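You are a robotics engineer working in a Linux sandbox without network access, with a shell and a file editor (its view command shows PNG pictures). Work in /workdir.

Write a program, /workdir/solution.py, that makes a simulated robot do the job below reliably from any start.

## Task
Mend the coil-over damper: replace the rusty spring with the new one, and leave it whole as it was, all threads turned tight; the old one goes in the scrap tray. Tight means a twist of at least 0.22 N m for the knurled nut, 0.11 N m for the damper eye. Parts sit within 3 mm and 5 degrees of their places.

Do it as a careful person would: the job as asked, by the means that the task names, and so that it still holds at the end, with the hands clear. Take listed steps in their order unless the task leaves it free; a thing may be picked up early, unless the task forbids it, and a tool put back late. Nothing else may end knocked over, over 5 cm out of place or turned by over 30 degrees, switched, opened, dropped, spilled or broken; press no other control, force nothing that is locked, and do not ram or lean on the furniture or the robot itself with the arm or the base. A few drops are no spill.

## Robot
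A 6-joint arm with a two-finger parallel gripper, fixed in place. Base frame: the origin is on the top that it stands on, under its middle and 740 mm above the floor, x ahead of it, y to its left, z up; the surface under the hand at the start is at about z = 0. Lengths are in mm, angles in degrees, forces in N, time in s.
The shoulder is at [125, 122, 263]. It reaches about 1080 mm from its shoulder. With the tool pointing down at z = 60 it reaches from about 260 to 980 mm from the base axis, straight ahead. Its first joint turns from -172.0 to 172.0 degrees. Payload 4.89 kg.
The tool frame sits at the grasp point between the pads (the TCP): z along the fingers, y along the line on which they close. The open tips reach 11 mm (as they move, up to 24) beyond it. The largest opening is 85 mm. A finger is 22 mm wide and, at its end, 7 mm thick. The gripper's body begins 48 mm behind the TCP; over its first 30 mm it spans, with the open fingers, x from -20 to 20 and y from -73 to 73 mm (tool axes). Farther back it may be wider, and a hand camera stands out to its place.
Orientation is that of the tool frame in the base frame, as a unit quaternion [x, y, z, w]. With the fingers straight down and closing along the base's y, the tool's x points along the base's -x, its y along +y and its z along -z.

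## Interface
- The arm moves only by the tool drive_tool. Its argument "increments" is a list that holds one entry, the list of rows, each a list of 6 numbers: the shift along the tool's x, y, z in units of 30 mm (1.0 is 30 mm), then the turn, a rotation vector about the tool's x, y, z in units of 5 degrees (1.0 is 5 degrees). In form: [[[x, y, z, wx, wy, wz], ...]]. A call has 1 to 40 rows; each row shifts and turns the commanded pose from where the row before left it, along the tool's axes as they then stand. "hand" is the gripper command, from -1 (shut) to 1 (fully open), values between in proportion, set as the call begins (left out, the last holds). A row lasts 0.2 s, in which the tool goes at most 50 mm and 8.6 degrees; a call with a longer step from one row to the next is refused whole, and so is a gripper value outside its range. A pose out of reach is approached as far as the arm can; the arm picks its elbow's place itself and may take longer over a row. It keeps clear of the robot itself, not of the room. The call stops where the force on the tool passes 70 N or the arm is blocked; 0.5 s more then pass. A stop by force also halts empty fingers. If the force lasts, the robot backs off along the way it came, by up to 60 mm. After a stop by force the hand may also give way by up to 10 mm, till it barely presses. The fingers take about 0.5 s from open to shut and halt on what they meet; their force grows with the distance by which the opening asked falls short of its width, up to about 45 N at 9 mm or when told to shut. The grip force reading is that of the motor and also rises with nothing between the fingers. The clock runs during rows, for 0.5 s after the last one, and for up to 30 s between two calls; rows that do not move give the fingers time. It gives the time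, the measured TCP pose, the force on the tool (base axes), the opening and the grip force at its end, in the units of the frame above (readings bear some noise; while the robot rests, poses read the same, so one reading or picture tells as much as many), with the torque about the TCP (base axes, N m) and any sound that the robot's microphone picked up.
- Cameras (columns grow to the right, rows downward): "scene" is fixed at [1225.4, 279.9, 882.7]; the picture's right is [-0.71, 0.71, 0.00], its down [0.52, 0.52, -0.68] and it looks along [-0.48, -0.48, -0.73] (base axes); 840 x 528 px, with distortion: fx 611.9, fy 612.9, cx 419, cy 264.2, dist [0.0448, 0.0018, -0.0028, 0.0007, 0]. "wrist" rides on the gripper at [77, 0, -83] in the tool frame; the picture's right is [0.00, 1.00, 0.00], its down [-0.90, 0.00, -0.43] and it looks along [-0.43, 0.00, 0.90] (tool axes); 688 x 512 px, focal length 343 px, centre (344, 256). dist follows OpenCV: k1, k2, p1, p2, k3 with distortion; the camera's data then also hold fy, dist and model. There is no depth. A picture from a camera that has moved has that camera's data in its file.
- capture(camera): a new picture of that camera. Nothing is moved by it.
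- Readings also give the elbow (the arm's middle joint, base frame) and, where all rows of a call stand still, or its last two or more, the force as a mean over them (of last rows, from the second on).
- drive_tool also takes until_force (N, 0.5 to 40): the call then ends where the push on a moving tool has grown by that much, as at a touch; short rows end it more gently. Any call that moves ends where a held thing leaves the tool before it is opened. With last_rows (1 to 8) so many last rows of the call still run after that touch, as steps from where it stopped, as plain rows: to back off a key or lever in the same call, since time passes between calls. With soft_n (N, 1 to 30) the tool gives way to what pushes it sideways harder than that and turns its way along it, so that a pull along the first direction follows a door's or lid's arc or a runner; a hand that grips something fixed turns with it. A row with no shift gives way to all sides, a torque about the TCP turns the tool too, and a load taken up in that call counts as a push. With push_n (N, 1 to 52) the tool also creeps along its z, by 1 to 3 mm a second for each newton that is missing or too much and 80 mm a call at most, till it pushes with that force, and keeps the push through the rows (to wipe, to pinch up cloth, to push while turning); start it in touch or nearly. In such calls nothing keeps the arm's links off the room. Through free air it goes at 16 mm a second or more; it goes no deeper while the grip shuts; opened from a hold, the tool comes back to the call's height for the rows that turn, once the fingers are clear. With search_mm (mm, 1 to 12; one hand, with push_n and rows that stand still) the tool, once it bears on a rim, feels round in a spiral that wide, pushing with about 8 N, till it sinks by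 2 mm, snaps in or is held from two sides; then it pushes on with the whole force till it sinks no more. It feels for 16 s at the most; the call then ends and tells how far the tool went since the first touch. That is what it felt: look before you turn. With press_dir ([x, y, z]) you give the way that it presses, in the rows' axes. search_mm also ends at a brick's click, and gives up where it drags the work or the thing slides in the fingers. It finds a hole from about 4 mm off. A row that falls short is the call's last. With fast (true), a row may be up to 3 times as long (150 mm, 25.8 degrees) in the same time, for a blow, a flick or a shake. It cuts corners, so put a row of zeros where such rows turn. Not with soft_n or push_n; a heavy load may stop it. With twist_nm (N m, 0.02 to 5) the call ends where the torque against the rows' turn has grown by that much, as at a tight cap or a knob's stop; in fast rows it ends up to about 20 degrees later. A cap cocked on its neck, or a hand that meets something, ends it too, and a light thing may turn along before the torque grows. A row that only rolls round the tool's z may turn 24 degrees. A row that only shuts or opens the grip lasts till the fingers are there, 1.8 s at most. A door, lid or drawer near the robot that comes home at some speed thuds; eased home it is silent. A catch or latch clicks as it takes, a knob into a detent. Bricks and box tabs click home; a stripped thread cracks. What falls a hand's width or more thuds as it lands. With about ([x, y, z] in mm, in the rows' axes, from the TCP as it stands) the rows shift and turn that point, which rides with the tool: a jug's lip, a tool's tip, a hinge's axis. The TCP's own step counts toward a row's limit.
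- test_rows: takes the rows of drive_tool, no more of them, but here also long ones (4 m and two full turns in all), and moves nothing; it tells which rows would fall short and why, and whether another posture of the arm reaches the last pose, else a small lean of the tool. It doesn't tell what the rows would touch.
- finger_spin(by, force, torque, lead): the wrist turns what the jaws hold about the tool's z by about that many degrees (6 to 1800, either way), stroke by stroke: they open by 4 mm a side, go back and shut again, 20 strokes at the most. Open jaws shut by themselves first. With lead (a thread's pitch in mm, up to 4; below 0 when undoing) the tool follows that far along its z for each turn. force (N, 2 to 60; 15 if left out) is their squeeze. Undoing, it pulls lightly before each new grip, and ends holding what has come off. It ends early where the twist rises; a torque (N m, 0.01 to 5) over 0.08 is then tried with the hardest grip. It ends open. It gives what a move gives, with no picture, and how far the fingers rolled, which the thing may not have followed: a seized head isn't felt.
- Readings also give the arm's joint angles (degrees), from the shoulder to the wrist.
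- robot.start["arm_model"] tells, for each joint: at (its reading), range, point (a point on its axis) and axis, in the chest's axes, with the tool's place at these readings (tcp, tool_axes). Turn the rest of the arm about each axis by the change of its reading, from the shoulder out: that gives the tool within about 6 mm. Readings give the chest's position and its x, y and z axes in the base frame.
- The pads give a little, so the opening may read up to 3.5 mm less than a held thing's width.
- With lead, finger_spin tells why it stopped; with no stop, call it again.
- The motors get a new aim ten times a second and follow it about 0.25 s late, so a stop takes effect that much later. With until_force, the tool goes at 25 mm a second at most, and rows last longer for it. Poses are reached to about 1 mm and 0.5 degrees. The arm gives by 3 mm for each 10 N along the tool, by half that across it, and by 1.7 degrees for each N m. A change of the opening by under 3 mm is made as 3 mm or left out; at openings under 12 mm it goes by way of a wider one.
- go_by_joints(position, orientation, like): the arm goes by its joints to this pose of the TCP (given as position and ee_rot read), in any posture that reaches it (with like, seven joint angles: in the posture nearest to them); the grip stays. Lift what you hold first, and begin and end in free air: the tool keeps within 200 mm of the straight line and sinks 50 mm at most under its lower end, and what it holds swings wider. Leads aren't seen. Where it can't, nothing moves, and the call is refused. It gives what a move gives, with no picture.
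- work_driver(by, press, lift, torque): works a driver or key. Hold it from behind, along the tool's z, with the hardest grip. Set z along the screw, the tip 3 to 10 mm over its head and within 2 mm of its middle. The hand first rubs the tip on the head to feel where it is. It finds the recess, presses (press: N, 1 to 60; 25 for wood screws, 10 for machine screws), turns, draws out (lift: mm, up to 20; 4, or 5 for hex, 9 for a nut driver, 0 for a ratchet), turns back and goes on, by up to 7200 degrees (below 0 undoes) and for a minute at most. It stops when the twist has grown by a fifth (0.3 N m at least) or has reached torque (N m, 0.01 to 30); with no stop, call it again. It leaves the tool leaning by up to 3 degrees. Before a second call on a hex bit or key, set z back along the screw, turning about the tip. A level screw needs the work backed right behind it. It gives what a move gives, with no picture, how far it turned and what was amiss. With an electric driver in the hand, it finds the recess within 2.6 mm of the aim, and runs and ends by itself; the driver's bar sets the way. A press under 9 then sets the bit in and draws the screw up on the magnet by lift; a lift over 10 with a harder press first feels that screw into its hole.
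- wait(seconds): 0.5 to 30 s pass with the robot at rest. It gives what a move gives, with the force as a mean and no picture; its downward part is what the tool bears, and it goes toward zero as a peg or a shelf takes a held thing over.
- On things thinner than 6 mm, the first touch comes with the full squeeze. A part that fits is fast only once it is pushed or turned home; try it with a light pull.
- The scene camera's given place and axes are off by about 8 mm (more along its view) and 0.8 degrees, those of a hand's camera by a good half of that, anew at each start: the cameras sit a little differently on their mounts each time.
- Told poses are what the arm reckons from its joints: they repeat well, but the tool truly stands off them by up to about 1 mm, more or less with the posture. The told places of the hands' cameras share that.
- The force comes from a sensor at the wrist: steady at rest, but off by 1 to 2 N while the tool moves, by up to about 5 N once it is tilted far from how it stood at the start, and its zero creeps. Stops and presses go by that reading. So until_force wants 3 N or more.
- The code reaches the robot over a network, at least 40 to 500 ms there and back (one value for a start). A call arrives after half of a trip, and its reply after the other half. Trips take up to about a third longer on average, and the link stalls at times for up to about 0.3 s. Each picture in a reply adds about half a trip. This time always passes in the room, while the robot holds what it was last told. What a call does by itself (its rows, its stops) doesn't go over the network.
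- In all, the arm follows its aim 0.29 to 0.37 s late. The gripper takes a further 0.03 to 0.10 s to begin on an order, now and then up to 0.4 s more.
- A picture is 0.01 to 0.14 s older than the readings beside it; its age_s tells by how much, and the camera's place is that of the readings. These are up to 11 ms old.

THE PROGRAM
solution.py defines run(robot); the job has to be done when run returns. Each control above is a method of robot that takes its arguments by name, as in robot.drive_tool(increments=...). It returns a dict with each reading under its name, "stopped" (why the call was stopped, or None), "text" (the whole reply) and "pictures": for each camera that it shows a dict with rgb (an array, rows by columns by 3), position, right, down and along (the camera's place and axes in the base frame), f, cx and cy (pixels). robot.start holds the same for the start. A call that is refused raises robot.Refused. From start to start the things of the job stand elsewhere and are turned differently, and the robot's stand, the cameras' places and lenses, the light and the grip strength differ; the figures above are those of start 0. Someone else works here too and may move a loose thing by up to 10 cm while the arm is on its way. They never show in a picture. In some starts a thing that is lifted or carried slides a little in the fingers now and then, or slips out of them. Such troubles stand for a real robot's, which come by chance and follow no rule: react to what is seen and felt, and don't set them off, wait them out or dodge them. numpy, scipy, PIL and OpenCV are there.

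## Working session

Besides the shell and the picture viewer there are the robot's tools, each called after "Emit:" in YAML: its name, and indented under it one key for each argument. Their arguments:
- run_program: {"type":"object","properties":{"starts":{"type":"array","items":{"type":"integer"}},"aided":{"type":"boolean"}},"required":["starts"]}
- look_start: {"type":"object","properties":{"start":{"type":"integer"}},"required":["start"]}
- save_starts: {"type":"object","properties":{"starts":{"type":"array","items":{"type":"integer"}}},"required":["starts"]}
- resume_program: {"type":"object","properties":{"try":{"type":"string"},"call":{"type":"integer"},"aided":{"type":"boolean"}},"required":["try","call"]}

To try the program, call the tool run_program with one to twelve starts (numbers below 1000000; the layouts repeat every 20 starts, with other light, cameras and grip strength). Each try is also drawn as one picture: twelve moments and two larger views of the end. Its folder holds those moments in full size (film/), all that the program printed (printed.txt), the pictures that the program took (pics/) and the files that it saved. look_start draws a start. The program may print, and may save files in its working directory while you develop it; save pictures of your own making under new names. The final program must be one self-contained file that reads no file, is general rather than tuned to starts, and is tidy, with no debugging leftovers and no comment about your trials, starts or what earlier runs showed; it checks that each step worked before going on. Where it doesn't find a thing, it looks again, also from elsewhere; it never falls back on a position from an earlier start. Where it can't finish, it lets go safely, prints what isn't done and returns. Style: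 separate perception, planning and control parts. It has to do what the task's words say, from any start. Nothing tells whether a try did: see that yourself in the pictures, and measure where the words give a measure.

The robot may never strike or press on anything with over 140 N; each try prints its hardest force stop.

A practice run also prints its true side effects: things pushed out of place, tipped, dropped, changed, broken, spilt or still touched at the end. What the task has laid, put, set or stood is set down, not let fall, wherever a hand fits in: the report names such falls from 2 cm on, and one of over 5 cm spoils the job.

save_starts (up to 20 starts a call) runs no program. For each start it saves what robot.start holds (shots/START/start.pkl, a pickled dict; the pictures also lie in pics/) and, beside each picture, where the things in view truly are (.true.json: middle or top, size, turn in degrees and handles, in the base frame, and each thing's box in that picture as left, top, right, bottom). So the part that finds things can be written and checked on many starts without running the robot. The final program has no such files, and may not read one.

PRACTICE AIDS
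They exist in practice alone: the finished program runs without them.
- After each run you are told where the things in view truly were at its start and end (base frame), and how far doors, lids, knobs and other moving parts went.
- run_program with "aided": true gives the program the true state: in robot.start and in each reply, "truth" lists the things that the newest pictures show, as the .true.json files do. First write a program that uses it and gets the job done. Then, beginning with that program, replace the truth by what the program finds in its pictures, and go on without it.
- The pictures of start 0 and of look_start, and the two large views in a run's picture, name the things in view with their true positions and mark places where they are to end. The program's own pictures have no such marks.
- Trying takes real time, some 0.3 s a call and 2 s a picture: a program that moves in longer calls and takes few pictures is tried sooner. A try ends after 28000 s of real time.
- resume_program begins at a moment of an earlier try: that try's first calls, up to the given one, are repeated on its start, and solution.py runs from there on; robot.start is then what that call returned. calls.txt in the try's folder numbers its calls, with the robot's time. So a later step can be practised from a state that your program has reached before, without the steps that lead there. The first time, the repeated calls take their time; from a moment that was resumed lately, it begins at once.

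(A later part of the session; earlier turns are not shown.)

Emit:
run_program:
  starts: [1,2,4,8,9,15]
  aided: true

```text
start 1: the program ran to its end; ended at 529 s after 278 calls; force stops 0; side effects: none; picture: runs/009_start1/film.png
truly, at the start (base frame, mm): new spring middle [873.0, -232.0, 45.0], turned 87.0 degrees; spring retainer middle [810.0, -155.0, 154.0], turned 180.0 degrees; knurled nut middle [810.0, -155.0, 167.0], turned 180.0 degrees; damper eye middle [810.0, -155.0, 194.0], turned 180.0 degrees; rusty spring middle [810.0, -155.0, 107.0], turned 180.0 degrees; scrap tray top [1030.0, -155.0, 4.0], turned 180.0 degrees
truly, at the end (base frame, mm): new spring middle [811.0, -155.0, 107.0], turned 86.0 degrees; spring retainer middle [810.0, -155.0, 154.0], turned -138.0 degrees; knurled nut middle [810.0, -155.0, 167.0], turned 43.0 degrees; damper eye middle [810.0, -155.0, 194.0], turned -180.0 degrees; rusty spring middle [1030.0, -156.0, 49.0], turned -179.0 degrees; scrap tray top [1030.0, -155.0, 4.0], turned 180.0 degrees; leaflet middle [925.0, -380.0, 133.0], turned -179.0 degrees; scrap tray middle [1030.0, -155.0, 20.0], turned 180.0 degrees; bearing spacer middle [1010.0, 70.0, 8.0], turned -170.0 degrees
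=458.2 p=[809.6, -155.0, 219.1] d=[0.0, 0.0, 0.6] yaw=-180.3 lean=[0.1, 0.1] F=[0.2, 0.3, 0.4] T=[0.0, 0.06, 0.04] gap=16.1 gf=36.8 []
[do2] t=466.9 p=[810.1, -154.9, 218.9] d=[0.5, 0.1, 1.1] yaw=-180.3 lean=[0.1, -0.0] F=[0.1, -0.3, 3.2] T=[0.04, 0.0, 0.03] gap=16.1 gf=36.9 []
[do3] t=475.4 p=[810.0, -155.1, 218.6] d=[0.4, -0.1, 1.4] yaw=-180.6 lean=[0.0, -0.0] F=[0.1, -0.1, 3.1] T=[-0.01, 0.07, 0.04] gap=16.1 gf=37.1 []
[do4] t=484.1 p=[810.2, -154.9, 217.9] d=[0.6, 0.1, 1.3] yaw=-180.5 lean=[-0.0, -0.1] F=[-0.2, -0.2, 3.4] T=[0.02, -0.02, 0.04] gap=16.1 gf=36.9 []
[do5] t=493.1 p=[809.8, -155.1, 217.5] d=[0.2, -0.1, 1.5] yaw=-180.6 lean=[0.0, 0.1] F=[-0.2, 0.4, 2.6] T=[-0.03, 0.04, 0.04] gap=16.1 gf=37.1 []
[do6] t=501.8 p=[810.0, -155.0, 216.3] d=[0.4, 0.0, 1.0] yaw=-180.5 lean=[-0.1, 0.0] F=[0.0, -0.2, 3.4] T=[0.02, 0.01, 0.05] gap=16.1 gf=36.6 []
[do7] t=511.5 p=[810.2, -155.0, 216.0] d=[0.0, 0.0, 0.0] yaw=-166.8 lean=[-0.0, 0.1] F=[0.5, -0.2, 1.1] T=[0.02, 0.03, -0.13] gap=16.1 gf=36.8 ['stopped in row 15: the torque grew by the amount asked; the commanded pose is now the measured one']
[creep] t=512.6 p=[810.2, -155.0, 216.0] d=[0.0, 0.0, 0.0] yaw=-168.2 lean=[-0.0, 0.1] F=[0.3, -0.6, 0.8] T=[0.08, 0.05, 0.15] gap=16.1 gf=36.4 []
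[creep] t=513.7 p=[810.2, -155.0, 216.0] d=[0.0, 0.0, 0.0] yaw=-170.1 lean=[-0.0, 0.1] F=[0.6, -0.3, 0.7] T=[0.06, 0.09, 0.17] gap=16.1 gf=36.9 []
[creep] t=514.9 p=[810.2, -155.0, 216.0] d=[0.0, 0.0, 0.0] yaw=-172.1 lean=[-0.0, 0.1] F=[-0.6, -0.2, -0.1] T=[0.02, -0.08, 0.18] gap=16.1 gf=36.9 []
[creep] t=516.0 p=[810.2, -155.0, 215.9] d=[0.0, 0.0, -0.1] yaw=-174.2 lean=[-0.0, 0.1] F=[-0.3, -0.2, 0.2] T=[0.02, -0.03, 0.19] gap=16.1 gf=36.8 []
[creep] t=517.3 p=[810.2, -155.0, 215.9] d=[0.0, 0.0, -0.1] yaw=-176.0 lean=[-0.0, 0.1] F=[-0.1, -0.3, 0.4] T=[0.06, 0.02, 0.21] gap=16.1 gf=37.1 []
[creep] t=518.4 p=[810.3, -155.0, 215.9] d=[0.1, 0.0, -0.1] yaw=-178.3 lean=[-0.0, 0.1] F=[-0.2, -0.3, 0.1] T=[0.03, -0.03, 0.2] gap=16.1 gf=36.4 []
[creep] t=519.5 p=[810.3, -155.0, 215.9] d=[0.1, 0.0, -0.1] yaw=-180.0 lean=[0.0, 0.0] F=[0.2, -0.3, 0.1] T=[0.03, 0.05, 0.21] gap=16.1 gf=37.0 []
[creep] t=520.7 p=[810.4, -155.0, 215.9] d=[0.2, 0.0, -0.1] yaw=-181.7 lean=[0.0, -0.0] F=[0.4, -0.4, 1.0] T=[0.02, 0.0, 0.57] gap=16.3 gf=36.5 []
   TRUE  eye [810.0, -155.0, 194.0] yaw -180.0 tilt 0 rel [-0.4, 0.0, -21.9] gap 16.3 gf 36.5 t 520.7
   TRUE  eye [810.0, -155.0, 194.0] yaw -180.0 tilt 0 rel [-0.4, 0.1, -21.9] gap 41.5 gf 0.1 t 522.2

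start 2: the program ran to its end; ended at 552 s after 282 calls; force stops 0; side effects: none; picture: runs/009_start2/film.png
truly, at the start (base frame, mm): new spring middle [726.0, -62.0, 45.0], turned -7.0 degrees; spring retainer middle [810.0, -155.0, 154.0], turned 180.0 degrees; knurled nut middle [810.0, -155.0, 167.0], turned -180.0 degrees; damper eye middle [810.0, -155.0, 194.0], turned 180.0 degrees; rusty spring middle [810.0, -155.0, 107.0], turned 180.0 degrees; scrap tray top [1030.0, -155.0, 4.0], turned 180.0 degrees
truly, at the end (base frame, mm): new spring middle [810.0, -156.0, 107.0], turned -6.0 degrees; spring retainer middle [810.0, -156.0, 154.0], turned -175.0 degrees; knurled nut middle [810.0, -155.0, 167.0], turned 53.0 degrees; damper eye middle [810.0, -155.0, 194.0], turned 0.0 degrees; rusty spring middle [1030.0, -155.0, 49.0], turned -179.0 degrees; scrap tray top [1030.0, -155.0, 4.0], turned 180.0 degrees; leaflet middle [807.0, -392.0, 133.0], turned 178.0 degrees; scrap tray middle [1030.0, -155.0, 20.0], turned 180.0 degrees; bearing spacer middle [1010.0, 70.0, 8.0], turned -170.0 degrees
479.1 p=[809.7, -154.9, 218.6] d=[-0.0, 0.0, 0.5] yaw=-179.7 lean=[-0.2, -0.0] F=[-0.7, -0.5, 0.4] T=[0.16, -0.08, 0.02] gap=16.0 gf=37.6 []
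[do2] t=487.9 p=[810.4, -155.0, 218.0] d=[0.7, -0.1, 0.6] yaw=-179.9 lean=[-0.1, -0.1] F=[0.2, -1.7, -0.3] T=[0.19, -0.07, 0.01] gap=16.0 gf=38.0 []
[do3] t=496.8 p=[809.8, -154.8, 217.2] d=[0.1, 0.1, 0.4] yaw=-179.9 lean=[-0.1, -0.1] F=[-0.8, -0.5, 0.2] T=[0.08, -0.15, 0.03] gap=16.0 gf=38.2 []
[do4] t=505.5 p=[810.4, -155.0, 216.6] d=[0.7, -0.1, 0.4] yaw=-179.8 lean=[0.0, -0.1] F=[0.9, -0.8, 0.5] T=[0.08, 0.05, 0.03] gap=16.0 gf=37.6 []
[do5] t=514.3 p=[810.0, -154.9, 216.4] d=[0.3, 0.0, 0.8] yaw=-180.0 lean=[-0.1, -0.1] F=[0.1, -0.7, 3.4] T=[0.05, 0.01, 0.02] gap=16.0 gf=37.9 []
[do6] t=523.2 p=[810.3, -155.0, 216.0] d=[0.6, -0.1, 1.1] yaw=-180.0 lean=[0.0, 0.0] F=[-0.1, -0.6, 2.9] T=[0.06, 0.02, 0.02] gap=16.0 gf=38.0 []
[do7] t=533.3 p=[810.0, -154.9, 215.7] d=[0.0, 0.0, 0.0] yaw=-166.7 lean=[0.0, -0.1] F=[0.5, -1.0, 0.7] T=[0.14, 0.04, -0.14] gap=16.0 gf=38.0 ['stopped in row 15: the torque grew by the amount asked; the commanded pose is now the measured one']
[creep] t=534.5 p=[810.0, -154.8, 215.7] d=[0.0, 0.1, 0.0] yaw=-168.1 lean=[0.0, -0.1] F=[0.5, -0.6, 0.9] T=[0.09, 0.08, 0.13] gap=16.0 gf=38.1 []
[creep] t=535.6 p=[810.0, -154.8, 215.7] d=[0.0, 0.1, 0.0] yaw=-170.0 lean=[0.0, -0.1] F=[0.4, -0.1, 0.1] T=[0.02, 0.07, 0.15] gap=16.0 gf=37.9 []
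[creep] t=536.8 p=[810.0, -154.9, 215.7] d=[0.0, 0.0, 0.0] yaw=-171.9 lean=[0.0, 0.0] F=[0.3, -0.2, -0.2] T=[0.02, 0.06, 0.18] gap=16.0 gf=37.7 []
[creep] t=538.0 p=[810.0, -154.8, 215.7] d=[0.0, 0.1, 0.0] yaw=-173.9 lean=[0.1, 0.0] F=[-0.5, -0.5, -0.4] T=[0.08, -0.05, 0.19] gap=16.0 gf=37.6 []
[creep] t=539.2 p=[810.0, -154.8, 215.7] d=[0.0, 0.1, 0.0] yaw=-175.9 lean=[0.1, 0.0] F=[0.0, -0.7, 0.4] T=[0.1, 0.02, 0.21] gap=16.0 gf=37.8 []
[creep] t=540.4 p=[810.0, -154.8, 215.7] d=[0.0, 0.1, 0.0] yaw=-177.9 lean=[0.1, 0.0] F=[-0.3, -1.1, 0.2] T=[0.15, -0.02, 0.19] gap=16.0 gf=38.0 []
[creep] t=541.6 p=[810.0, -154.8, 215.7] d=[0.0, 0.1, 0.0] yaw=-180.1 lean=[0.1, -0.0] F=[-0.2, -1.0, 0.0] T=[0.15, -0.02, 0.19] gap=16.0 gf=37.8 []
[creep] t=542.8 p=[810.0, -154.8, 215.7] d=[0.0, 0.1, 0.0] yaw=-181.3 lean=[0.1, -0.0] F=[-0.4, -1.0, 0.1] T=[0.11, -0.09, 0.52] gap=16.0 gf=37.9 []
   TRUE  eye [810.0, -155.0, 194.0] yaw 0.0 tilt 0 rel [0.0, -0.2, -21.7] gap 16.0 gf 37.9 t 542.8
   TRUE  eye [810.0, -155.0, 194.0] yaw 0.0 tilt 0 rel [0.0, -0.2, -21.7] gap 41.5 gf 0.1 t 544.4

start 4: the program ran to its end; ended at 569 s after 285 calls; force stops 0; side effects: none; picture: runs/009_start4/film.png
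truly, at the start (base frame, mm): new spring middle [574.0, -364.0, 45.0], turned 57.0 degrees; spring retainer middle [760.0, -155.0, 154.0], turned 180.0 degrees; knurled nut middle [760.0, -155.0, 167.0], turned -180.0 degrees; damper eye middle [760.0, -155.0, 194.0], turned 180.0 degrees; rusty spring middle [760.0, -155.0, 107.0], turned 180.0 degrees; scrap tray top [980.0, -155.0, 4.0], turned 180.0 degrees
truly, at the end (base frame, mm): new spring middle [761.0, -154.0, 107.0], turned 57.0 degrees; spring retainer middle [761.0, -155.0, 154.0], turned -178.0 degrees; knurled nut middle [760.0, -155.0, 167.0], turned 51.0 degrees; damper eye middle [760.0, -155.0, 194.0], turned -179.0 degrees; rusty spring middle [981.0, -154.0, 49.0], turned -180.0 degrees; scrap tray top [980.0, -155.0, 4.0], turned -180.0 degrees; leaflet middle [867.0, -384.0, 133.0], turned -180.0 degrees; scrap tray middle [980.0, -155.0, 20.0], turned -180.0 degrees; bearing spacer middle [960.0, 70.0, 8.0], turned -170.0 degrees
p=[760.5, -155.1, 219.9] d=[1.0, -0.1, 0.6] yaw=-179.8 lean=[-0.1, -0.0] F=[1.1, -0.6, 1.2] T=[0.01, 0.1, 0.04] gap=16.0 gf=29.1 []
[do1] t=496.2 p=[759.7, -155.0, 219.2] d=[0.2, 0.0, 0.5] yaw=-179.9 lean=[-0.2, -0.0] F=[1.4, 0.1, 1.1] T=[0.05, 0.21, 0.04] gap=16.0 gf=29.1 []
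[do2] t=505.0 p=[760.0, -155.1, 218.4] d=[0.5, -0.1, 0.4] yaw=-180.0 lean=[-0.1, -0.0] F=[0.8, -0.4, 0.4] T=[0.11, 0.11, 0.03] gap=16.0 gf=29.1 []
[do3] t=513.9 p=[760.4, -155.0, 218.9] d=[0.9, 0.0, 1.5] yaw=-180.2 lean=[-0.1, -0.1] F=[1.3, -0.8, 3.7] T=[0.04, 0.18, 0.03] gap=16.0 gf=28.6 []
[do4] t=522.7 p=[759.5, -155.0, 218.3] d=[-0.0, 0.0, 1.5] yaw=-180.2 lean=[-0.1, 0.0] F=[0.0, -0.3, 3.8] T=[0.04, 0.1, 0.04] gap=16.0 gf=28.8 []
[do5] t=531.8 p=[759.8, -155.0, 217.4] d=[0.3, 0.0, 1.2] yaw=-180.1 lean=[-0.2, 0.0] F=[0.0, -0.2, 3.5] T=[0.05, 0.08, 0.04] gap=16.0 gf=28.4 []
[do6] t=541.0 p=[760.6, -155.3, 216.4] d=[1.1, -0.3, 0.9] yaw=-180.3 lean=[-0.1, 0.0] F=[1.0, -0.1, 3.4] T=[0.01, 0.18, 0.04] gap=16.0 gf=28.9 []
[do7] t=551.6 p=[760.2, -155.3, 216.3] d=[0.0, 0.0, 0.0] yaw=-165.6 lean=[-0.2, -0.0] F=[0.7, -0.5, 1.8] T=[0.04, 0.1, -0.12] gap=16.0 gf=28.7 ['stopped in row 15: the torque grew by the amount asked; the commanded pose is now the measured one']
[creep] t=552.8 p=[760.2, -155.3, 216.2] d=[0.0, 0.0, -0.1] yaw=-167.1 lean=[-0.2, -0.0] F=[0.6, -0.3, 0.9] T=[0.0, 0.08, 0.15] gap=16.0 gf=28.7 []
[creep] t=554.0 p=[760.2, -155.3, 216.2] d=[0.0, 0.0, -0.1] yaw=-169.1 lean=[-0.2, -0.0] F=[1.3, -0.2, 1.2] T=[0.02, 0.19, 0.16] gap=16.0 gf=29.0 []
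[creep] t=555.2 p=[760.1, -155.3, 216.2] d=[-0.1, 0.0, -0.1] yaw=-171.1 lean=[-0.2, -0.0] F=[0.9, -0.4, 0.7] T=[0.03, 0.12, 0.15] gap=16.0 gf=28.9 []
[creep] t=556.4 p=[760.1, -155.3, 216.2] d=[-0.1, 0.0, -0.1] yaw=-173.1 lean=[-0.2, -0.0] F=[0.9, -0.5, 0.9] T=[0.07, 0.14, 0.2] gap=16.0 gf=28.9 []
[creep] t=557.6 p=[760.1, -155.3, 216.2] d=[-0.1, 0.0, -0.1] yaw=-175.0 lean=[-0.2, -0.0] F=[0.9, -0.1, 0.9] T=[-0.01, 0.14, 0.19] gap=16.0 gf=29.0 []
[creep] t=558.8 p=[760.2, -155.3, 216.2] d=[0.0, 0.0, -0.1] yaw=-177.0 lean=[-0.2, -0.0] F=[1.4, 0.0, 0.7] T=[-0.01, 0.19, 0.21] gap=16.0 gf=28.8 []
[creep] t=560.0 p=[760.2, -155.3, 216.2] d=[0.0, 0.0, -0.1] yaw=-179.0 lean=[-0.2, -0.0] F=[1.2, -0.3, 0.8] T=[0.05, 0.18, 0.22] gap=16.0 gf=28.3 []
   TRUE  eye [760.0, -155.0, 194.0] yaw -179.0 tilt 0 rel [-0.2, 0.3, -22.2] gap 16.0 gf 28.3 t 560.0
   TRUE  eye [760.0, -155.0, 194.0] yaw -179.0 tilt 0 rel [-0.2, 0.3, -22.2] gap 41.6 gf 0.1 t 561.6

start 8: the program ran to its end; ended at 536 s after 287 calls; force stops 0; side effects: none; picture: runs/009_start8/film.png
truly, at the start (base frame, mm): new spring middle [265.0, -485.0, 45.0], turned -49.0 degrees; spring retainer middle [463.0, -682.0, 154.0], turned 135.0 degrees; knurled nut middle [463.0, -682.0, 167.0], turned 135.0 degrees; damper eye middle [463.0, -682.0, 194.0], turned 135.0 degrees; rusty spring middle [463.0, -682.0, 107.0], turned 135.0 degrees; scrap tray top [619.0, -838.0, 4.0], turned 135.0 degrees
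truly, at the end (base frame, mm): new spring middle [146.0, -488.0, 25.0], turned 136.0 degrees; spring retainer middle [463.0, -682.0, 150.0], turned 139.0 degrees; knurled nut middle [463.0, -682.0, 167.0], turned 7.0 degrees; damper eye middle [463.0, -682.0, 194.0], turned -57.0 degrees; rusty spring middle [620.0, -838.0, 49.0], turned 135.0 degrees; scrap tray top [619.0, -838.0, 4.0], turned 135.0 degrees; leaflet middle [249.0, -844.0, 133.0], turned 140.0 degrees; scrap tray middle [619.0, -838.0, 20.0], turned 135.0 degrees; bearing spacer middle [764.0, -665.0, 8.0], turned 145.0 degrees
[-0.04, -0.08, 0.02] gap=15.8 gf=31.6 ["stopped in row 8: the force on the tool changed by as much as was asked; the commanded pose now lies on the row's line, as far along as the tool got"]
   TRUE  eye [463.0, -682.0, 200.0] yaw -45.0 tilt 0 rel [0.4, -0.1, -23.1] gap 15.8 gf 31.6 t 452.7
[do0] t=455.4 p=[463.9, -682.5, 222.0] d=[1.3, -0.6, 0.1] yaw=-225.0 lean=[0.2, -0.1] F=[5.0, -1.5, -2.6] T=[-0.1, -0.22, 0.02] gap=15.8 gf=31.9 []
[do1] t=464.4 p=[463.7, -682.5, 223.5] d=[1.1, -0.6, 2.2] yaw=-224.9 lean=[-0.0, -0.1] F=[3.4, -0.7, 2.1] T=[0.03, -0.03, 0.02] gap=15.8 gf=32.1 []
[do2] t=473.5 p=[463.5, -682.4, 222.8] d=[0.9, -0.5, 2.2] yaw=-224.8 lean=[-0.0, -0.1] F=[4.1, 0.6, 1.8] T=[0.02, 0.01, 0.03] gap=15.8 gf=31.3 []
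[do3] t=482.7 p=[463.6, -682.1, 222.4] d=[1.0, -0.2, 2.4] yaw=-224.6 lean=[0.1, -0.1] F=[3.8, 1.1, 1.3] T=[0.05, 0.0, 0.02] gap=15.8 gf=31.7 []
[do4] t=491.6 p=[463.7, -682.5, 221.8] d=[1.1, -0.6, 2.4] yaw=-224.8 lean=[-0.0, -0.1] F=[3.5, 0.1, 2.0] T=[0.0, -0.02, 0.03] gap=15.8 gf=31.9 []
[do5] t=500.6 p=[463.5, -682.4, 220.9] d=[0.9, -0.5, 2.1] yaw=-224.7 lean=[0.1, -0.1] F=[3.4, 0.9, 1.7] T=[0.01, 0.01, 0.03] gap=15.8 gf=31.8 []
[do6] t=509.1 p=[463.5, -682.5, 220.5] d=[0.9, -0.6, 2.4] yaw=-224.9 lean=[-0.0, -0.1] F=[3.8, 0.5, 1.5] T=[-0.06, 0.0, 0.02] gap=15.8 gf=31.6 []
[do7] t=519.6 p=[463.6, -682.5, 219.9] d=[1.0, -0.6, 2.4] yaw=-224.7 lean=[-0.0, -0.1] F=[3.7, 0.4, 1.3] T=[-0.04, 0.01, 0.13] gap=15.8 gf=32.3 []
[do8] t=526.8 p=[463.0, -682.0, 219.9] d=[0.0, 0.0, 0.0] yaw=-50.2 lean=[0.3, 0.1] F=[1.2, 1.0, -0.1] T=[-0.05, 0.02, -0.16] gap=15.8 gf=31.5 ['stopped in row 4: the torque grew by the amount asked; the commanded pose is now the measured one']
[creep] t=527.9 p=[463.0, -682.0, 219.9] d=[0.0, 0.0, 0.0] yaw=-51.7 lean=[0.3, 0.1] F=[-0.1, 0.5, -0.1] T=[-0.05, -0.04, 0.17] gap=15.8 gf=31.9 []
[creep] t=529.0 p=[463.0, -682.0, 219.9] d=[0.0, 0.0, 0.0] yaw=-53.4 lean=[0.4, 0.1] F=[-0.2, 0.4, -0.1] T=[-0.02, -0.03, 0.18] gap=15.8 gf=32.2 []
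[creep] t=530.2 p=[463.0, -681.9, 219.9] d=[0.0, 0.1, 0.0] yaw=-55.3 lean=[0.4, 0.0] F=[-0.2, 0.4, -0.2] T=[-0.03, -0.02, 0.21] gap=15.8 gf=31.7 []
[creep] t=531.3 p=[463.0, -681.9, 219.9] d=[0.0, 0.1, 0.0] yaw=-57.6 lean=[0.5, -0.1] F=[-0.1, 0.3, -0.2] T=[-0.03, -0.01, 0.22] gap=15.8 gf=31.6 []
   TRUE  eye [463.0, -682.0, 194.0] yaw -57.0 tilt 0 rel [0.0, -0.1, -25.9] gap 15.8 gf 31.6 t 531.3
   TRUE  eye [463.0, -682.0, 194.0] yaw -57.0 tilt 0 rel [0.0, -0.1, -25.8] gap 41.8 gf 0.2 t 532.8

start 9: the program ran to its end; ended at 535 s after 281 calls; force stops 0; side effects: none; picture: runs/009_start9/film.png
truly, at the start (base frame, mm): new spring middle [856.0, -249.0, 45.0], turned -123.0 degrees; spring retainer middle [810.0, -155.0, 154.0], turned 180.0 degrees; knurled nut middle [810.0, -155.0, 167.0], turned -180.0 degrees; damper eye middle [810.0, -155.0, 194.0], turned 180.0 degrees; rusty spring middle [810.0, -155.0, 107.0], turned 180.0 degrees; scrap tray top [1030.0, -155.0, 4.0], turned 180.0 degrees
truly, at the end (base frame, mm): new spring middle [809.0, -156.0, 107.0], turned -123.0 degrees; spring retainer middle [755.0, 78.0, 8.0], turned -172.0 degrees; knurled nut middle [810.0, -155.0, 167.0], turned 52.0 degrees; damper eye middle [810.0, -155.0, 194.0], turned -180.0 degrees; rusty spring middle [1030.0, -156.0, 49.0], turned -179.0 degrees; scrap tray top [1030.0, -155.0, 4.0], turned 180.0 degrees; leaflet middle [928.0, -409.0, 133.0], turned -180.0 degrees; scrap tray middle [1030.0, -155.0, 20.0], turned 180.0 degrees; bearing spacer middle [1010.0, 70.0, 8.0], turned -170.0 degrees
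7 p=[810.4, -154.1, 219.1] d=[0.3, 0.1, 0.6] yaw=-179.7 lean=[0.2, 0.1] F=[-0.3, 3.6, -0.6] T=[0.02, -0.22, 0.02] gap=16.1 gf=40.8 []
[do1] t=461.8 p=[810.0, -153.9, 218.4] d=[-0.1, 0.3, 0.5] yaw=-180.0 lean=[0.1, 0.1] F=[0.0, 3.5, -0.1] T=[-0.05, -0.09, 0.01] gap=16.1 gf=40.3 []
[do2] t=471.0 p=[810.4, -154.2, 217.8] d=[0.3, 0.0, 0.6] yaw=-180.1 lean=[0.2, 0.1] F=[0.5, 3.6, -0.1] T=[-0.08, -0.01, 0.01] gap=16.1 gf=40.7 []
[do3] t=480.4 p=[810.4, -154.1, 217.7] d=[0.3, 0.1, 1.1] yaw=-180.0 lean=[0.1, 0.1] F=[-0.9, 3.8, 1.8] T=[0.0, -0.14, 0.0] gap=16.1 gf=41.3 []
[do4] t=490.1 p=[810.2, -154.3, 217.5] d=[0.1, -0.1, 1.5] yaw=-179.8 lean=[0.2, 0.1] F=[-1.1, 3.7, 1.6] T=[-0.04, -0.08, 0.01] gap=16.1 gf=41.1 []
[do5] t=498.9 p=[810.7, -154.2, 216.5] d=[0.6, 0.0, 1.1] yaw=-180.0 lean=[0.2, 0.1] F=[-1.4, 4.4, 1.7] T=[-0.03, -0.2, 0.01] gap=16.1 gf=40.9 []
[do6] t=507.9 p=[810.3, -154.0, 215.6] d=[0.2, 0.2, 0.9] yaw=-179.8 lean=[0.2, 0.1] F=[-1.4, 3.9, 1.3] T=[0.03, -0.17, 0.01] gap=16.1 gf=40.9 []
[do7] t=518.2 p=[810.2, -153.9, 215.4] d=[0.0, 0.0, 0.0] yaw=-167.6 lean=[0.2, 0.0] F=[-0.2, 1.0, 0.3] T=[-0.06, -0.02, -0.15] gap=16.1 gf=41.3 ['stopped in row 16: the torque grew by the amount asked; the commanded pose is now the measured one']
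[creep] t=519.4 p=[810.2, -153.9, 215.4] d=[0.0, 0.0, 0.0] yaw=-168.5 lean=[0.2, -0.1] F=[-0.3, -0.4, 0.2] T=[0.03, -0.03, 0.14] gap=16.1 gf=40.9 []
[creep] t=520.6 p=[810.2, -153.9, 215.4] d=[0.0, 0.0, 0.0] yaw=-170.5 lean=[0.2, -0.1] F=[-0.5, -0.2, -0.2] T=[-0.01, -0.04, 0.16] gap=16.1 gf=40.8 []
[creep] t=521.7 p=[810.2, -153.9, 215.4] d=[0.0, 0.0, 0.0] yaw=-172.8 lean=[0.2, -0.1] F=[-0.6, 0.0, -0.2] T=[-0.02, -0.06, 0.19] gap=16.1 gf=40.6 []
[creep] t=522.9 p=[810.2, -153.9, 215.4] d=[0.0, 0.0, 0.0] yaw=-174.5 lean=[0.3, 0.0] F=[-0.4, -0.3, -0.1] T=[0.02, -0.03, 0.18] gap=16.1 gf=41.1 []
[creep] t=524.0 p=[810.2, -153.9, 215.4] d=[0.0, 0.0, 0.0] yaw=-176.7 lean=[0.3, 0.0] F=[-0.6, -0.3, -0.4] T=[0.04, -0.06, 0.2] gap=16.1 gf=40.6 []
[creep] t=525.2 p=[810.2, -153.9, 215.4] d=[0.0, 0.0, 0.0] yaw=-178.6 lean=[0.3, 0.0] F=[-0.1, -0.1, -0.2] T=[0.0, 0.01, 0.19] gap=16.1 gf=41.2 []
[creep] t=526.4 p=[810.2, -153.9, 215.4] d=[0.0, 0.0, 0.0] yaw=-180.2 lean=[0.3, -0.0] F=[0.0, 0.3, 0.1] T=[-0.07, 0.05, 0.36] gap=16.1 gf=40.5 []
   TRUE  eye [810.0, -155.0, 194.0] yaw -180.0 tilt 0 rel [-0.2, -1.1, -21.4] gap 16.1 gf 40.5 t 526.4
   TRUE  eye [810.0, -155.0, 194.0] yaw -180.0 tilt 0 rel [-0.2, -1.1, -21.3] gap 42.4 gf 0.1 t 527.9

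start 15: the program ran to its end; ended at 544 s after 287 calls; force stops 2, the hardest at 107 N; side effects: damper nut on the floor; picture: runs/009_start15/film.png
truly, at the start (base frame, mm): new spring middle [890.0, -174.0, 45.0], turned 108.0 degrees; spring retainer middle [810.0, -155.0, 154.0], turned 180.0 degrees; knurled nut middle [810.0, -155.0, 167.0], turned 180.0 degrees; damper eye middle [810.0, -155.0, 194.0], turned 180.0 degrees; rusty spring middle [810.0, -155.0, 107.0], turned 180.0 degrees; scrap tray top [1030.0, -155.0, 4.0], turned 180.0 degrees
truly, at the end (base frame, mm): new spring middle [781.0, -152.0, 196.0], turned -151.0 degrees; spring retainer middle [715.0, 66.0, 8.0], turned -168.0 degrees; damper eye middle [1317.0, -10.0, 9.0], turned -98.0 degrees; rusty spring middle [812.0, -155.0, 107.0], turned 126.0 degrees; scrap tray top [1030.0, -155.0, 4.0], turned 180.0 degrees; leaflet middle [734.0, -404.0, 133.0], turned -161.0 degrees; scrap tray middle [1030.0, -155.0, 20.0], turned 180.0 degrees; bearing spacer middle [1010.0, 70.0, 8.0], turned -170.0 degrees
2] gap=0.0 gf=31.5 ['stops so far: 2, the hardest at 107 N']
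[creep] t=522.9 p=[811.3, -156.4, 228.0] d=[0.6, -0.1, 0.1] yaw=-39.6 lean=[0.1, -0.0] F=[1.4, -2.2, 0.1] T=[0.16, 0.0, 0.02] gap=0.0 gf=31.3 ['stops so far: 2, the hardest at 107 N']
[creep] t=524.2 p=[811.4, -156.3, 228.2] d=[0.7, 0.0, 0.3] yaw=-41.8 lean=[-0.1, 0.3] F=[0.7, -1.2, 0.8] T=[0.12, -0.06, 0.0] gap=0.0 gf=31.1 ['stops so far: 2, the hardest at 107 N']
[creep] t=525.6 p=[811.5, -156.3, 228.3] d=[0.8, 0.0, 0.4] yaw=-43.4 lean=[-0.2, -0.2] F=[4.8, -1.8, -1.0] T=[0.15, -0.19, 0.03] gap=0.0 gf=30.8 ['stops so far: 2, the hardest at 107 N']
[creep] t=526.9 p=[811.5, -156.5, 228.5] d=[0.8, -0.2, 0.6] yaw=-45.5 lean=[0.0, -0.3] F=[2.5, -3.5, -0.2] T=[0.16, -0.14, 0.04] gap=0.0 gf=31.5 ['stops so far: 2, the hardest at 107 N']
[creep] t=528.2 p=[811.7, -156.7, 228.5] d=[1.0, -0.4, 0.6] yaw=-47.5 lean=[-0.2, -0.3] F=[2.0, -3.4, 1.9] T=[0.09, -0.2, 0.04] gap=0.0 gf=31.4 ['stops so far: 2, the hardest at 107 N']
[creep] t=529.5 p=[811.8, -157.1, 228.6] d=[1.1, -0.8, 0.7] yaw=-49.5 lean=[-0.0, -0.4] F=[2.2, -3.0, 1.1] T=[0.06, -0.13, 0.04] gap=0.0 gf=31.1 ['stops so far: 2, the hardest at 107 N']
[creep] t=530.8 p=[811.9, -157.3, 228.5] d=[1.2, -1.0, 0.6] yaw=-51.4 lean=[0.0, -0.5] F=[2.0, -2.9, 0.9] T=[0.05, -0.13, 0.03] gap=0.0 gf=31.0 ['stops so far: 2, the hardest at 107 N']
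[creep] t=532.0 p=[811.9, -157.1, 228.7] d=[1.2, -0.8, 0.8] yaw=-53.4 lean=[-0.2, -0.3] F=[4.1, -3.7, 0.9] T=[0.0, -0.14, 0.05] gap=0.0 gf=31.5 ['stops so far: 2, the hardest at 107 N']
[creep] t=533.3 p=[812.0, -157.4, 228.7] d=[1.3, -1.1, 0.8] yaw=-55.4 lean=[0.1, -0.6] F=[2.2, -2.7, 1.8] T=[0.03, -0.1, 0.03] gap=0.0 gf=31.2 ['stops so far: 2, the hardest at 107 N']
[creep] t=534.7 p=[811.9, -157.1, 228.9] d=[1.2, -0.8, 1.0] yaw=-57.6 lean=[-0.2, -0.3] F=[4.5, -3.7, 2.0] T=[0.05, -0.04, 0.04] gap=0.0 gf=31.4 ['stops so far: 2, the hardest at 107 N']
[creep] t=536.0 p=[811.9, -156.9, 229.0] d=[1.2, -0.6, 1.1] yaw=-59.3 lean=[-0.2, -0.3] F=[5.1, -3.9, 1.6] T=[0.06, -0.01, 0.05] gap=0.0 gf=31.7 ['stops so far: 2, the hardest at 107 N']
[creep] t=537.3 p=[812.0, -157.1, 228.9] d=[1.3, -0.8, 1.0] yaw=-61.5 lean=[-0.0, -0.5] F=[2.5, -2.8, 1.5] T=[0.07, -0.03, 0.02] gap=0.0 gf=31.4 ['stops so far: 2, the hardest at 107 N']
   TRUE  eye [1317.0, -10.0, 9.0] yaw -98.0 tilt 93 rel [505.0, 147.1, -219.9] gap 0.0 gf 31.4 t 537.3
   TRUE  eye [1317.0, -10.0, 9.0] yaw -98.0 tilt 93 rel [503.1, 147.1, -220.7] gap 43.2 gf 0.0 t 539.0
```

```bash
cd /workdir; ls runs
```

```text
002_start0
003_start0
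004_start0
005_start0
006_start0
007_start0
008_start0
009_start1
009_start15
009_start2
009_start4
009_start8
009_start9
```

```bash
cd /workdir; f(){ grep -v -E '^\[(undo|do[0-9]|creep)' runs/009_start$1/printed.txt | sed -e 's/\["stopped.*//' -e 's/lean=\[[^]]*\] //' -e 's/   TRUE//' -e 's/\.0\b//g' | cut -c1-125; }; echo == 8; f 8 | sed -n '/left old/,$p' | head -44; echo == 9; f 9 | grep -E ' ret ' ; echo == 15; f 15 | head -42;  grep MOVED runs/009*/printed.txt
```

```text
== 8
 left old [620, -838, 49] yaw 135 tilt 0 rel [30.8, -40, -131] gap 79.9 gf 0 t 269.2
  new [265, -485, 45] yaw -49 tilt 0 rel [-253.3, 215.7, -255.4] gap 79.9 gf 0.1 t 271
 hover new [265, -485, 45] yaw -49 tilt 0 rel [-0.1, 0, -104.7] gap 79.9 gf 0.1 t 276.9
 down new [265, -485, 45] yaw -49 tilt 0 rel [-0.6, 0.3, -40.8] gap 79.9 gf 0 t 278.3
[grip] t=280.2 p=[265.6, -485.2, 86.1] d=[0.5, -0.2, 0.1] yaw=-56.1 F=[0.2, -0.1, 0.8] T=[-0.04, 0.03, 0.01] gap=50 gf=31.3 [
 gripped new [265, -484, 45] yaw -49 tilt 0 rel [-0.6, 1.2, -41.1] gap 50 gf 31.3 t 280.2
 carry new [265, -484, 75] yaw -49 tilt 0 rel [-0.5, 0.6, -40.8] gap 50 gf 31.3 t 281.9
[!!STOP] t=283.4 p=[265.5, -484.8, 199.3] d=[0, 0, 0] yaw=-55.9 F=[0.1, -0.3, -0.6] T=[0.02, 0.02, -0.02] gap=0 gf=23.9 ['sto
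 carry new [202, -542, 25] yaw -44 tilt 90 rel [-63.5, -57.2, -174.3] gap 0 gf 23.9 t 283.4
 carry new [145, -487, 25] yaw 136 tilt 90 rel [-317.6, 194.7, -261.1] gap 0 gf 23.5 t 286.9
 over rod new [158, -499, 25] yaw 136 tilt 90 rel [-305, 183.1, -253.3] gap 0 gf 23.6 t 288.1
[seat] t=293 p=[463.1, -682.2, 205] d=[0, 0, 0] yaw=-55.9 F=[0.3, -0.5, 1.2] T=[-0.01, 0, -0.01] gap=0 gf=23.9 
  new [146, -488, 25] yaw 136 tilt 90 rel [-317.1, 194.2, -180] gap 0 gf 23.9 t 293
  new [146, -488, 25] yaw 136 tilt 90 rel [-317.1, 194.1, -179.7] gap 75.2 gf 0 t 294.7
  ret [512, -449, 8] yaw 139 tilt 0 rel [49.1, 232.7, -252.4] gap 75.2 gf 0.1 t 296
 hover ret [512, -449, 8] yaw 139 tilt 0 rel [0.1, 0.2, -91.9] gap 79.9 gf 0 t 301.1
 down ret [512, -449, 8] yaw 139 tilt 0 rel [-0.2, -0.6, -18.5] gap 79.9 gf 0 t 302.8
[grip] t=304.7 p=[512.2, -449.1, 27] d=[0.2, -0.2, 0.2] yaw=-55.5 F=[-0.2, 0, 0.6] T=[0, -0.03, 0] gap=51.8 gf=32 []
 gripped ret [512, -449, 8] yaw 139 tilt 0 rel [-0.2, 0.1, -19] gap 51.8 gf 32 t 304.7
 carry ret [512, -449, 38] yaw 139 tilt 0 rel [-0.3, 0, -18.3] gap 51.8 gf 31.8 t 306.4
 carry ret [512, -449, 208] yaw 139 tilt 0 rel [0.3, 0, -19] gap 51.8 gf 31.7 t 309
 carry ret [463, -682, 208] yaw 139 tilt 0 rel [0.4, -0.4, -18.7] gap 51.8 gf 31.6 t 312.1
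 over rod ret [463, -682, 200] yaw 139 tilt 0 rel [0.6, 0, -18.9] gap 51.8 gf 31.7 t 313.3
[seat] t=317.1 p=[462.9, -682.3, 169] d=[0, 0, 0] yaw=-55.9 F=[-0.4, 0, 0.3] T=[-0.06, -0.09, -0.01] gap=51.8 gf=31.7 
  ret [463, -683, 150] yaw 139 tilt 0 rel [0.1, -0.7, -19] gap 51.8 gf 31.7 t 317.1
  ret [463, -682, 150] yaw 139 tilt 0 rel [0.1, 0.3, -19] gap 75.6 gf 0.1 t 318.6
  nut [554, -533, 5] yaw -131 tilt 0 rel [91, 149.1, -254.6] gap 75.6 gf 0 t 320.1
 hover nut [554, -533, 5] yaw -131 tilt 0 rel [0.6, -0.7, -94.1] gap 60.5 gf 0.2 t 324.8
 down nut [554, -533, 5] yaw -131 tilt 0 rel [0.7, -0.7, -18.2] gap 60.5 gf 0 t 326.4
[grip] t=328.1 p=[553.4, -532.3, 23.5] d=[-0.5, 0.6, 0.2] yaw=-55.8 F=[0, 0, 0.6] T=[-0.02, 0.01, 0] gap=32.8 gf=32.1 []
 gripped nut [554, -533, 5] yaw -131 tilt 0 rel [0.6, -0.7, -18.5] gap 32.8 gf 32.1 t 328.1
 carry nut [554, -534, 35] yaw -131 tilt 0 rel [0.6, -1.1, -18.5] gap 32.8 gf 32 t 329.8
 carry nut [554, -534, 205] yaw -131 tilt 0 rel [0.2, -1.4, -18.3] gap 32.8 gf 31.3 t 332.4
 carry nut [463, -681, 204] yaw 8 tilt 0 rel [-0.5, 0.9, -18.8] gap 32.8 gf 31.6 t 337.1
 over rod nut [464, -681, 197] yaw 8 tilt 0 rel [0.5, 1.1, -18.8] gap 32.8 gf 32 t 338.3
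[touch] t=341.5 p=[463.3, -682.1, 194.6] d=[0, 0, 0] yaw=83.4 F=[-0.1, 0.1, 0.3] T=[0.01, -0.03, 0] gap=32.8 gf=31.6 
  nut [463, -682, 176] yaw 8 tilt 0 rel [-0.3, 0.1, -18.6] gap 32.8 gf 31.6 t 341.5
  nut [463, -682, 167] yaw 7 tilt 0 rel [-0.4, 0.2, -18.3] gap 33.1 gf 31.7 t 430.2
  nut [463, -682, 167] yaw 7 tilt 0 rel [-0.4, 0.2, -18.2] gap 48.2 gf 0.1 t 431.7
  eye [457, -520, 21] yaw -56 tilt 0 rel [-6.2, 162.2, -238.6] gap 48.2 gf 0.2 t 433.2
 hover eye [457, -520, 21] yaw -56 tilt 0 rel [1.1, 0.4, -79] gap 45.4 gf 0 t 439.1
 down eye [457, -520, 21] yaw -56 tilt 0 rel [1, 0.3, -21.2] gap 45.4 gf 0 t 440.7
[grip] t=442.4 p=[456.1, -520.3, 42.3] d=[-0.7, -0.2, 0.3] yaw=-55.7 F=[0.2, 0.1, 0] T=[-0.07, 0.05, 0] gap=15.8 gf=31.6 []
 gripped eye [456, -521, 21] yaw -56 tilt 0 rel [-0.1, -0.7, -21.3] gap 15.8 gf 31.6 t 442.4
== 9
 free ret [810, -156, 154] yaw -175 tilt 0 rel [0.1, -1.2, -18.4] gap 52.5 gf 40.1 t 221.9
 lifted ret [809, -156, 207] yaw -175 tilt 0 rel [-0.3, -0.8, -18.8] gap 52.5 gf 40.4 t 225.3
 carry ret [680, 44, 208] yaw -175 tilt 0 rel [-0.1, -1, -18.1] gap 52.5 gf 40.8 t 228.6
 carry ret [680, 44, 16] yaw -175 tilt 0 rel [0.2, -1, -17.8] gap 52.5 gf 40.6 t 231.3
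  ret [680, 44, 8] yaw -175 tilt 0 rel [-0.3, -1.1, -18.1] gap 52.5 gf 40.4 t 234.2
 parked ret [680, 44, 8] yaw -175 tilt 0 rel [0.5, -1.7, -122.3] gap 75.7 gf 0 t 237.3
  ret [680, 44, 8] yaw -175 tilt 0 rel [-129.9, 198.2, -252.2] gap 75.1 gf 0.1 t 292.6
 hover ret [680, 44, 8] yaw -175 tilt 0 rel [0.4, 0.1, -91.8] gap 80.3 gf 0.1 t 299.6
 down ret [755, 78, 8] yaw -172 tilt 0 rel [75.1, 33.9, -18.5] gap 80.3 gf 0.2 t 301.3
 gripped ret [755, 78, 8] yaw -172 tilt 0 rel [75.3, 34, -18.3] gap 0 gf 33 t 303.4
 carry ret [755, 78, 8] yaw -172 tilt 0 rel [75.2, 34.3, -48.2] gap 0 gf 33.1 t 305.1
 carry ret [755, 78, 8] yaw -172 tilt 0 rel [75.4, 33.9, -218.7] gap 0 gf 32.6 t 307.7
 carry ret [755, 78, 8] yaw -172 tilt 0 rel [-54.5, 233.1, -218.2] gap 0 gf 32.9 t 310.9
 over rod ret [755, 78, 8] yaw -172 tilt 0 rel [-54.8, 233.1, -210.5] gap 0 gf 32.9 t 312.1
  ret [755, 78, 8] yaw -172 tilt 0 rel [-54.8, 232.9, -198.2] gap 0 gf 32.9 t 313.9
  ret [755, 78, 8] yaw -172 tilt 0 rel [-54.7, 232.9, -197.9] gap 75.1 gf 0 t 315.8
== 15
 free eye [811, -154, 202] yaw 0 tilt 1 rel [0.5, 1.1, -20.2] gap 15.8 gf 38.8 t 112.2
[lift] t=114.4 p=[810.5, -155.2, 242.3] d=[0.4, -0.2, -0.3] yaw=0 F=[-0.8, -0.5, -1] T=[0.05, -0.11, 0] gap=15.8 gf=38 []
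 lifted eye [811, -154, 222] yaw 0 tilt 1 rel [0.5, 1.2, -20.3] gap 15.8 gf 38 t 114.4
 carry eye [690, -44, 222] yaw -11 tilt 0 rel [0, 0.9, -20] gap 15.8 gf 38.7 t 117.5
 carry eye [691, -45, 29] yaw -11 tilt 0 rel [0.5, 0.2, -20.4] gap 15.8 gf 39 t 120.5
[set] t=123.7 p=[690.6, -45.3, 41.7] d=[0, 0, 0] yaw=-10.7 F=[-0.7, -1.1, 0.9] T=[0.16, -0.09, 0.02] gap=15.8 gf=38.8 
  eye [691, -45, 21] yaw -11 tilt 0 rel [0.4, 0.3, -20.7] gap 15.8 gf 38.8 t 123.7
 parked eye [691, -45, 21] yaw -11 tilt 0 rel [1.7, 0.3, -108.5] gap 42.5 gf 0.2 t 127.1
 free nut [810, -155, 179] yaw 53 tilt 0 rel [0.3, 0.7, -20.7] gap 32.8 gf 39.4 t 223.8
[lift] t=226.3 p=[810, -155.6, 225.6] d=[0.1, -0.5, 0.1] yaw=128.2 F=[-0.2, -0.7, 0.1] T=[0.11, -0.01, 0.01] gap=32.8 gf=39 [
 lifted nut [810, -155, 205] yaw 53 tilt 0 rel [0, 0.6, -20.6] gap 32.8 gf 39 t 226.3
 carry nut [770, 16, 205] yaw -86 tilt 0 rel [-0.3, 1.2, -20.7] gap 32.8 gf 38.4 t 231.7
 carry nut [770, 15, 13] yaw -86 tilt 0 rel [-0.3, 0.6, -21.3] gap 32.8 gf 39.1 t 234.6
[set] t=238.1 p=[770.2, 14.4, 25.6] d=[0, 0, 0] yaw=-10.8 F=[0, -0.8, 0.9] T=[0.12, -0.02, 0.02] gap=32.8 gf=38.3 
  nut [770, 15, 5] yaw -86 tilt 0 rel [-0.2, 0.6, -20.6] gap 32.8 gf 38.3 t 238.1
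 parked nut [770, 15, 5] yaw -86 tilt 0 rel [-0.5, 0.4, -125.1] gap 54.7 gf 0.1 t 241.5
[grip] t=249.4 p=[810.5, -155.7, 173.1] d=[0.5, -0.8, 0.6] yaw=-10.9 F=[1.1, -2.4, 2.6] T=[0.08, 0, 0] gap=52.9 gf=38.9 []
 free ret [810, -155, 154] yaw -179 tilt 0 rel [-0.5, 0.7, -19.1] gap 52.9 gf 38.9 t 249.4
[lift] t=252.9 p=[810.2, -154.8, 226.4] d=[0.2, 0.1, -0.1] yaw=-10.9 F=[-0.4, -1, -0.4] T=[0.12, -0.02, 0] gap=52.6 gf=37.1 [
 lifted ret [810, -154, 207] yaw -177 tilt 0 rel [-0.2, 0.8, -19.4] gap 52.6 gf 37.1 t 252.9
 carry ret [680, 45, 207] yaw -177 tilt 0 rel [-0.5, 0.3, -19.1] gap 52.6 gf 37.2 t 256.6
 carry ret [681, 45, 15] yaw -177 tilt 0 rel [-0.2, 0.2, -19.3] gap 52.6 gf 36.4 t 259.5
[set] t=262.7 p=[681.3, 44.7, 27.3] d=[0, 0, 0] yaw=-10.9 F=[0.4, -0.9, 1.8] T=[0.13, 0.04, 0.02] gap=52.6 gf=36.8 
  ret [681, 45, 8] yaw -177 tilt 0 rel [-0.3, 0.3, -19.3] gap 52.6 gf 36.8 t 262.7
 parked ret [681, 45, 8] yaw -177 tilt 0 rel [1.7, 0.2, -122.3] gap 75.6 gf 0 t 266.2
  tray [1030, -155, 4] yaw 180 tilt None rel [350.7, -200, -256] gap 75.6 gf 0.1 t 268.3
[grip] t=276.9 p=[810, -154.8, 140.4] d=[0, 0.1, 0.5] yaw=-8.6 F=[0.4, -1.8, 0.6] T=[0.27, 0.03, 0.16] gap=49.7 gf=38.1 []
  old [810, -154, 107] yaw -179 tilt 0 rel [0, 0.8, -33.4] gap 49.7 gf 38.1 t 276.9
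[!!STOP] t=278.6 p=[810, -154.8, 235.3] d=[0, 0, 0] yaw=-8.6 F=[-0.5, -1.7, -1.4] T=[0.16, -0.16, 0.14] gap=0 gf=31.3 ['stopp
 carry old [810, -157, 107] yaw -176 tilt 0 rel [0, -2.2, -128.3] gap 0 gf 31.3 t 278.6
 carry old [810, -157, 107] yaw -176 tilt 0 rel [-90.1, -2, -163.3] gap 0 gf 31.7 t 281
 carry old [810, -157, 107] yaw -176 tilt 0 rel [-219.9, -1.9, -43.1] gap 0 gf 31.1 t 284
  tray [1030, -155, 20] yaw 180 tilt 0 rel [0.1, 0.1, -130.1] gap 0 gf 31.1 t 284
[set] t=291 p=[1030.4, -155.6, 71.4] d=[0.5, -0.6, -0.7] yaw=-8.4 F=[0.5, -2.1, -0.1] T=[0.22, 0.06, 0.16] gap=0 gf=31.7 []
  old [810, -157, 107] yaw -176 tilt 0 rel [-220.4, -1.4, 35.6] gap 0 gf 31.7 t 291
 left old [810, -157, 107] yaw -176 tilt 0 rel [-171, -8.7, -72.7] gap 79.9 gf 0.1 t 294.6
  new [890, -174, 45] yaw 108 tilt 0 rel [28.3, -44.8, -254.4] gap 79.9 gf 0 t 297
 hover new [890, -174, 45] yaw 108 tilt 0 rel [-0.6, 0.2, -104.6] gap 79.9 gf 0 t 306.2
 down new [890, -174, 45] yaw 108 tilt 0 rel [-0.4, 0.5, -40.6] gap 79.9 gf 0.1 t 308.1
[grip] t=310.2 p=[890.5, -174.4, 86] d=[0.4, -0.3, 0.1] yaw=-181.8 F=[0.5, -1.1, 1.1] T=[0.16, 0.05, 0.02] gap=49.3 gf=38.9 [
 gripped new [890, -173, 45] yaw 107 tilt 0 rel [-0.5, 1.4, -41] gap 49.3 gf 38.9 t 310.2
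 carry new [890, -173, 75] yaw 107 tilt 0 rel [-0.6, 1.2, -40.9] gap 49.3 gf 38.4 t 312.4
```

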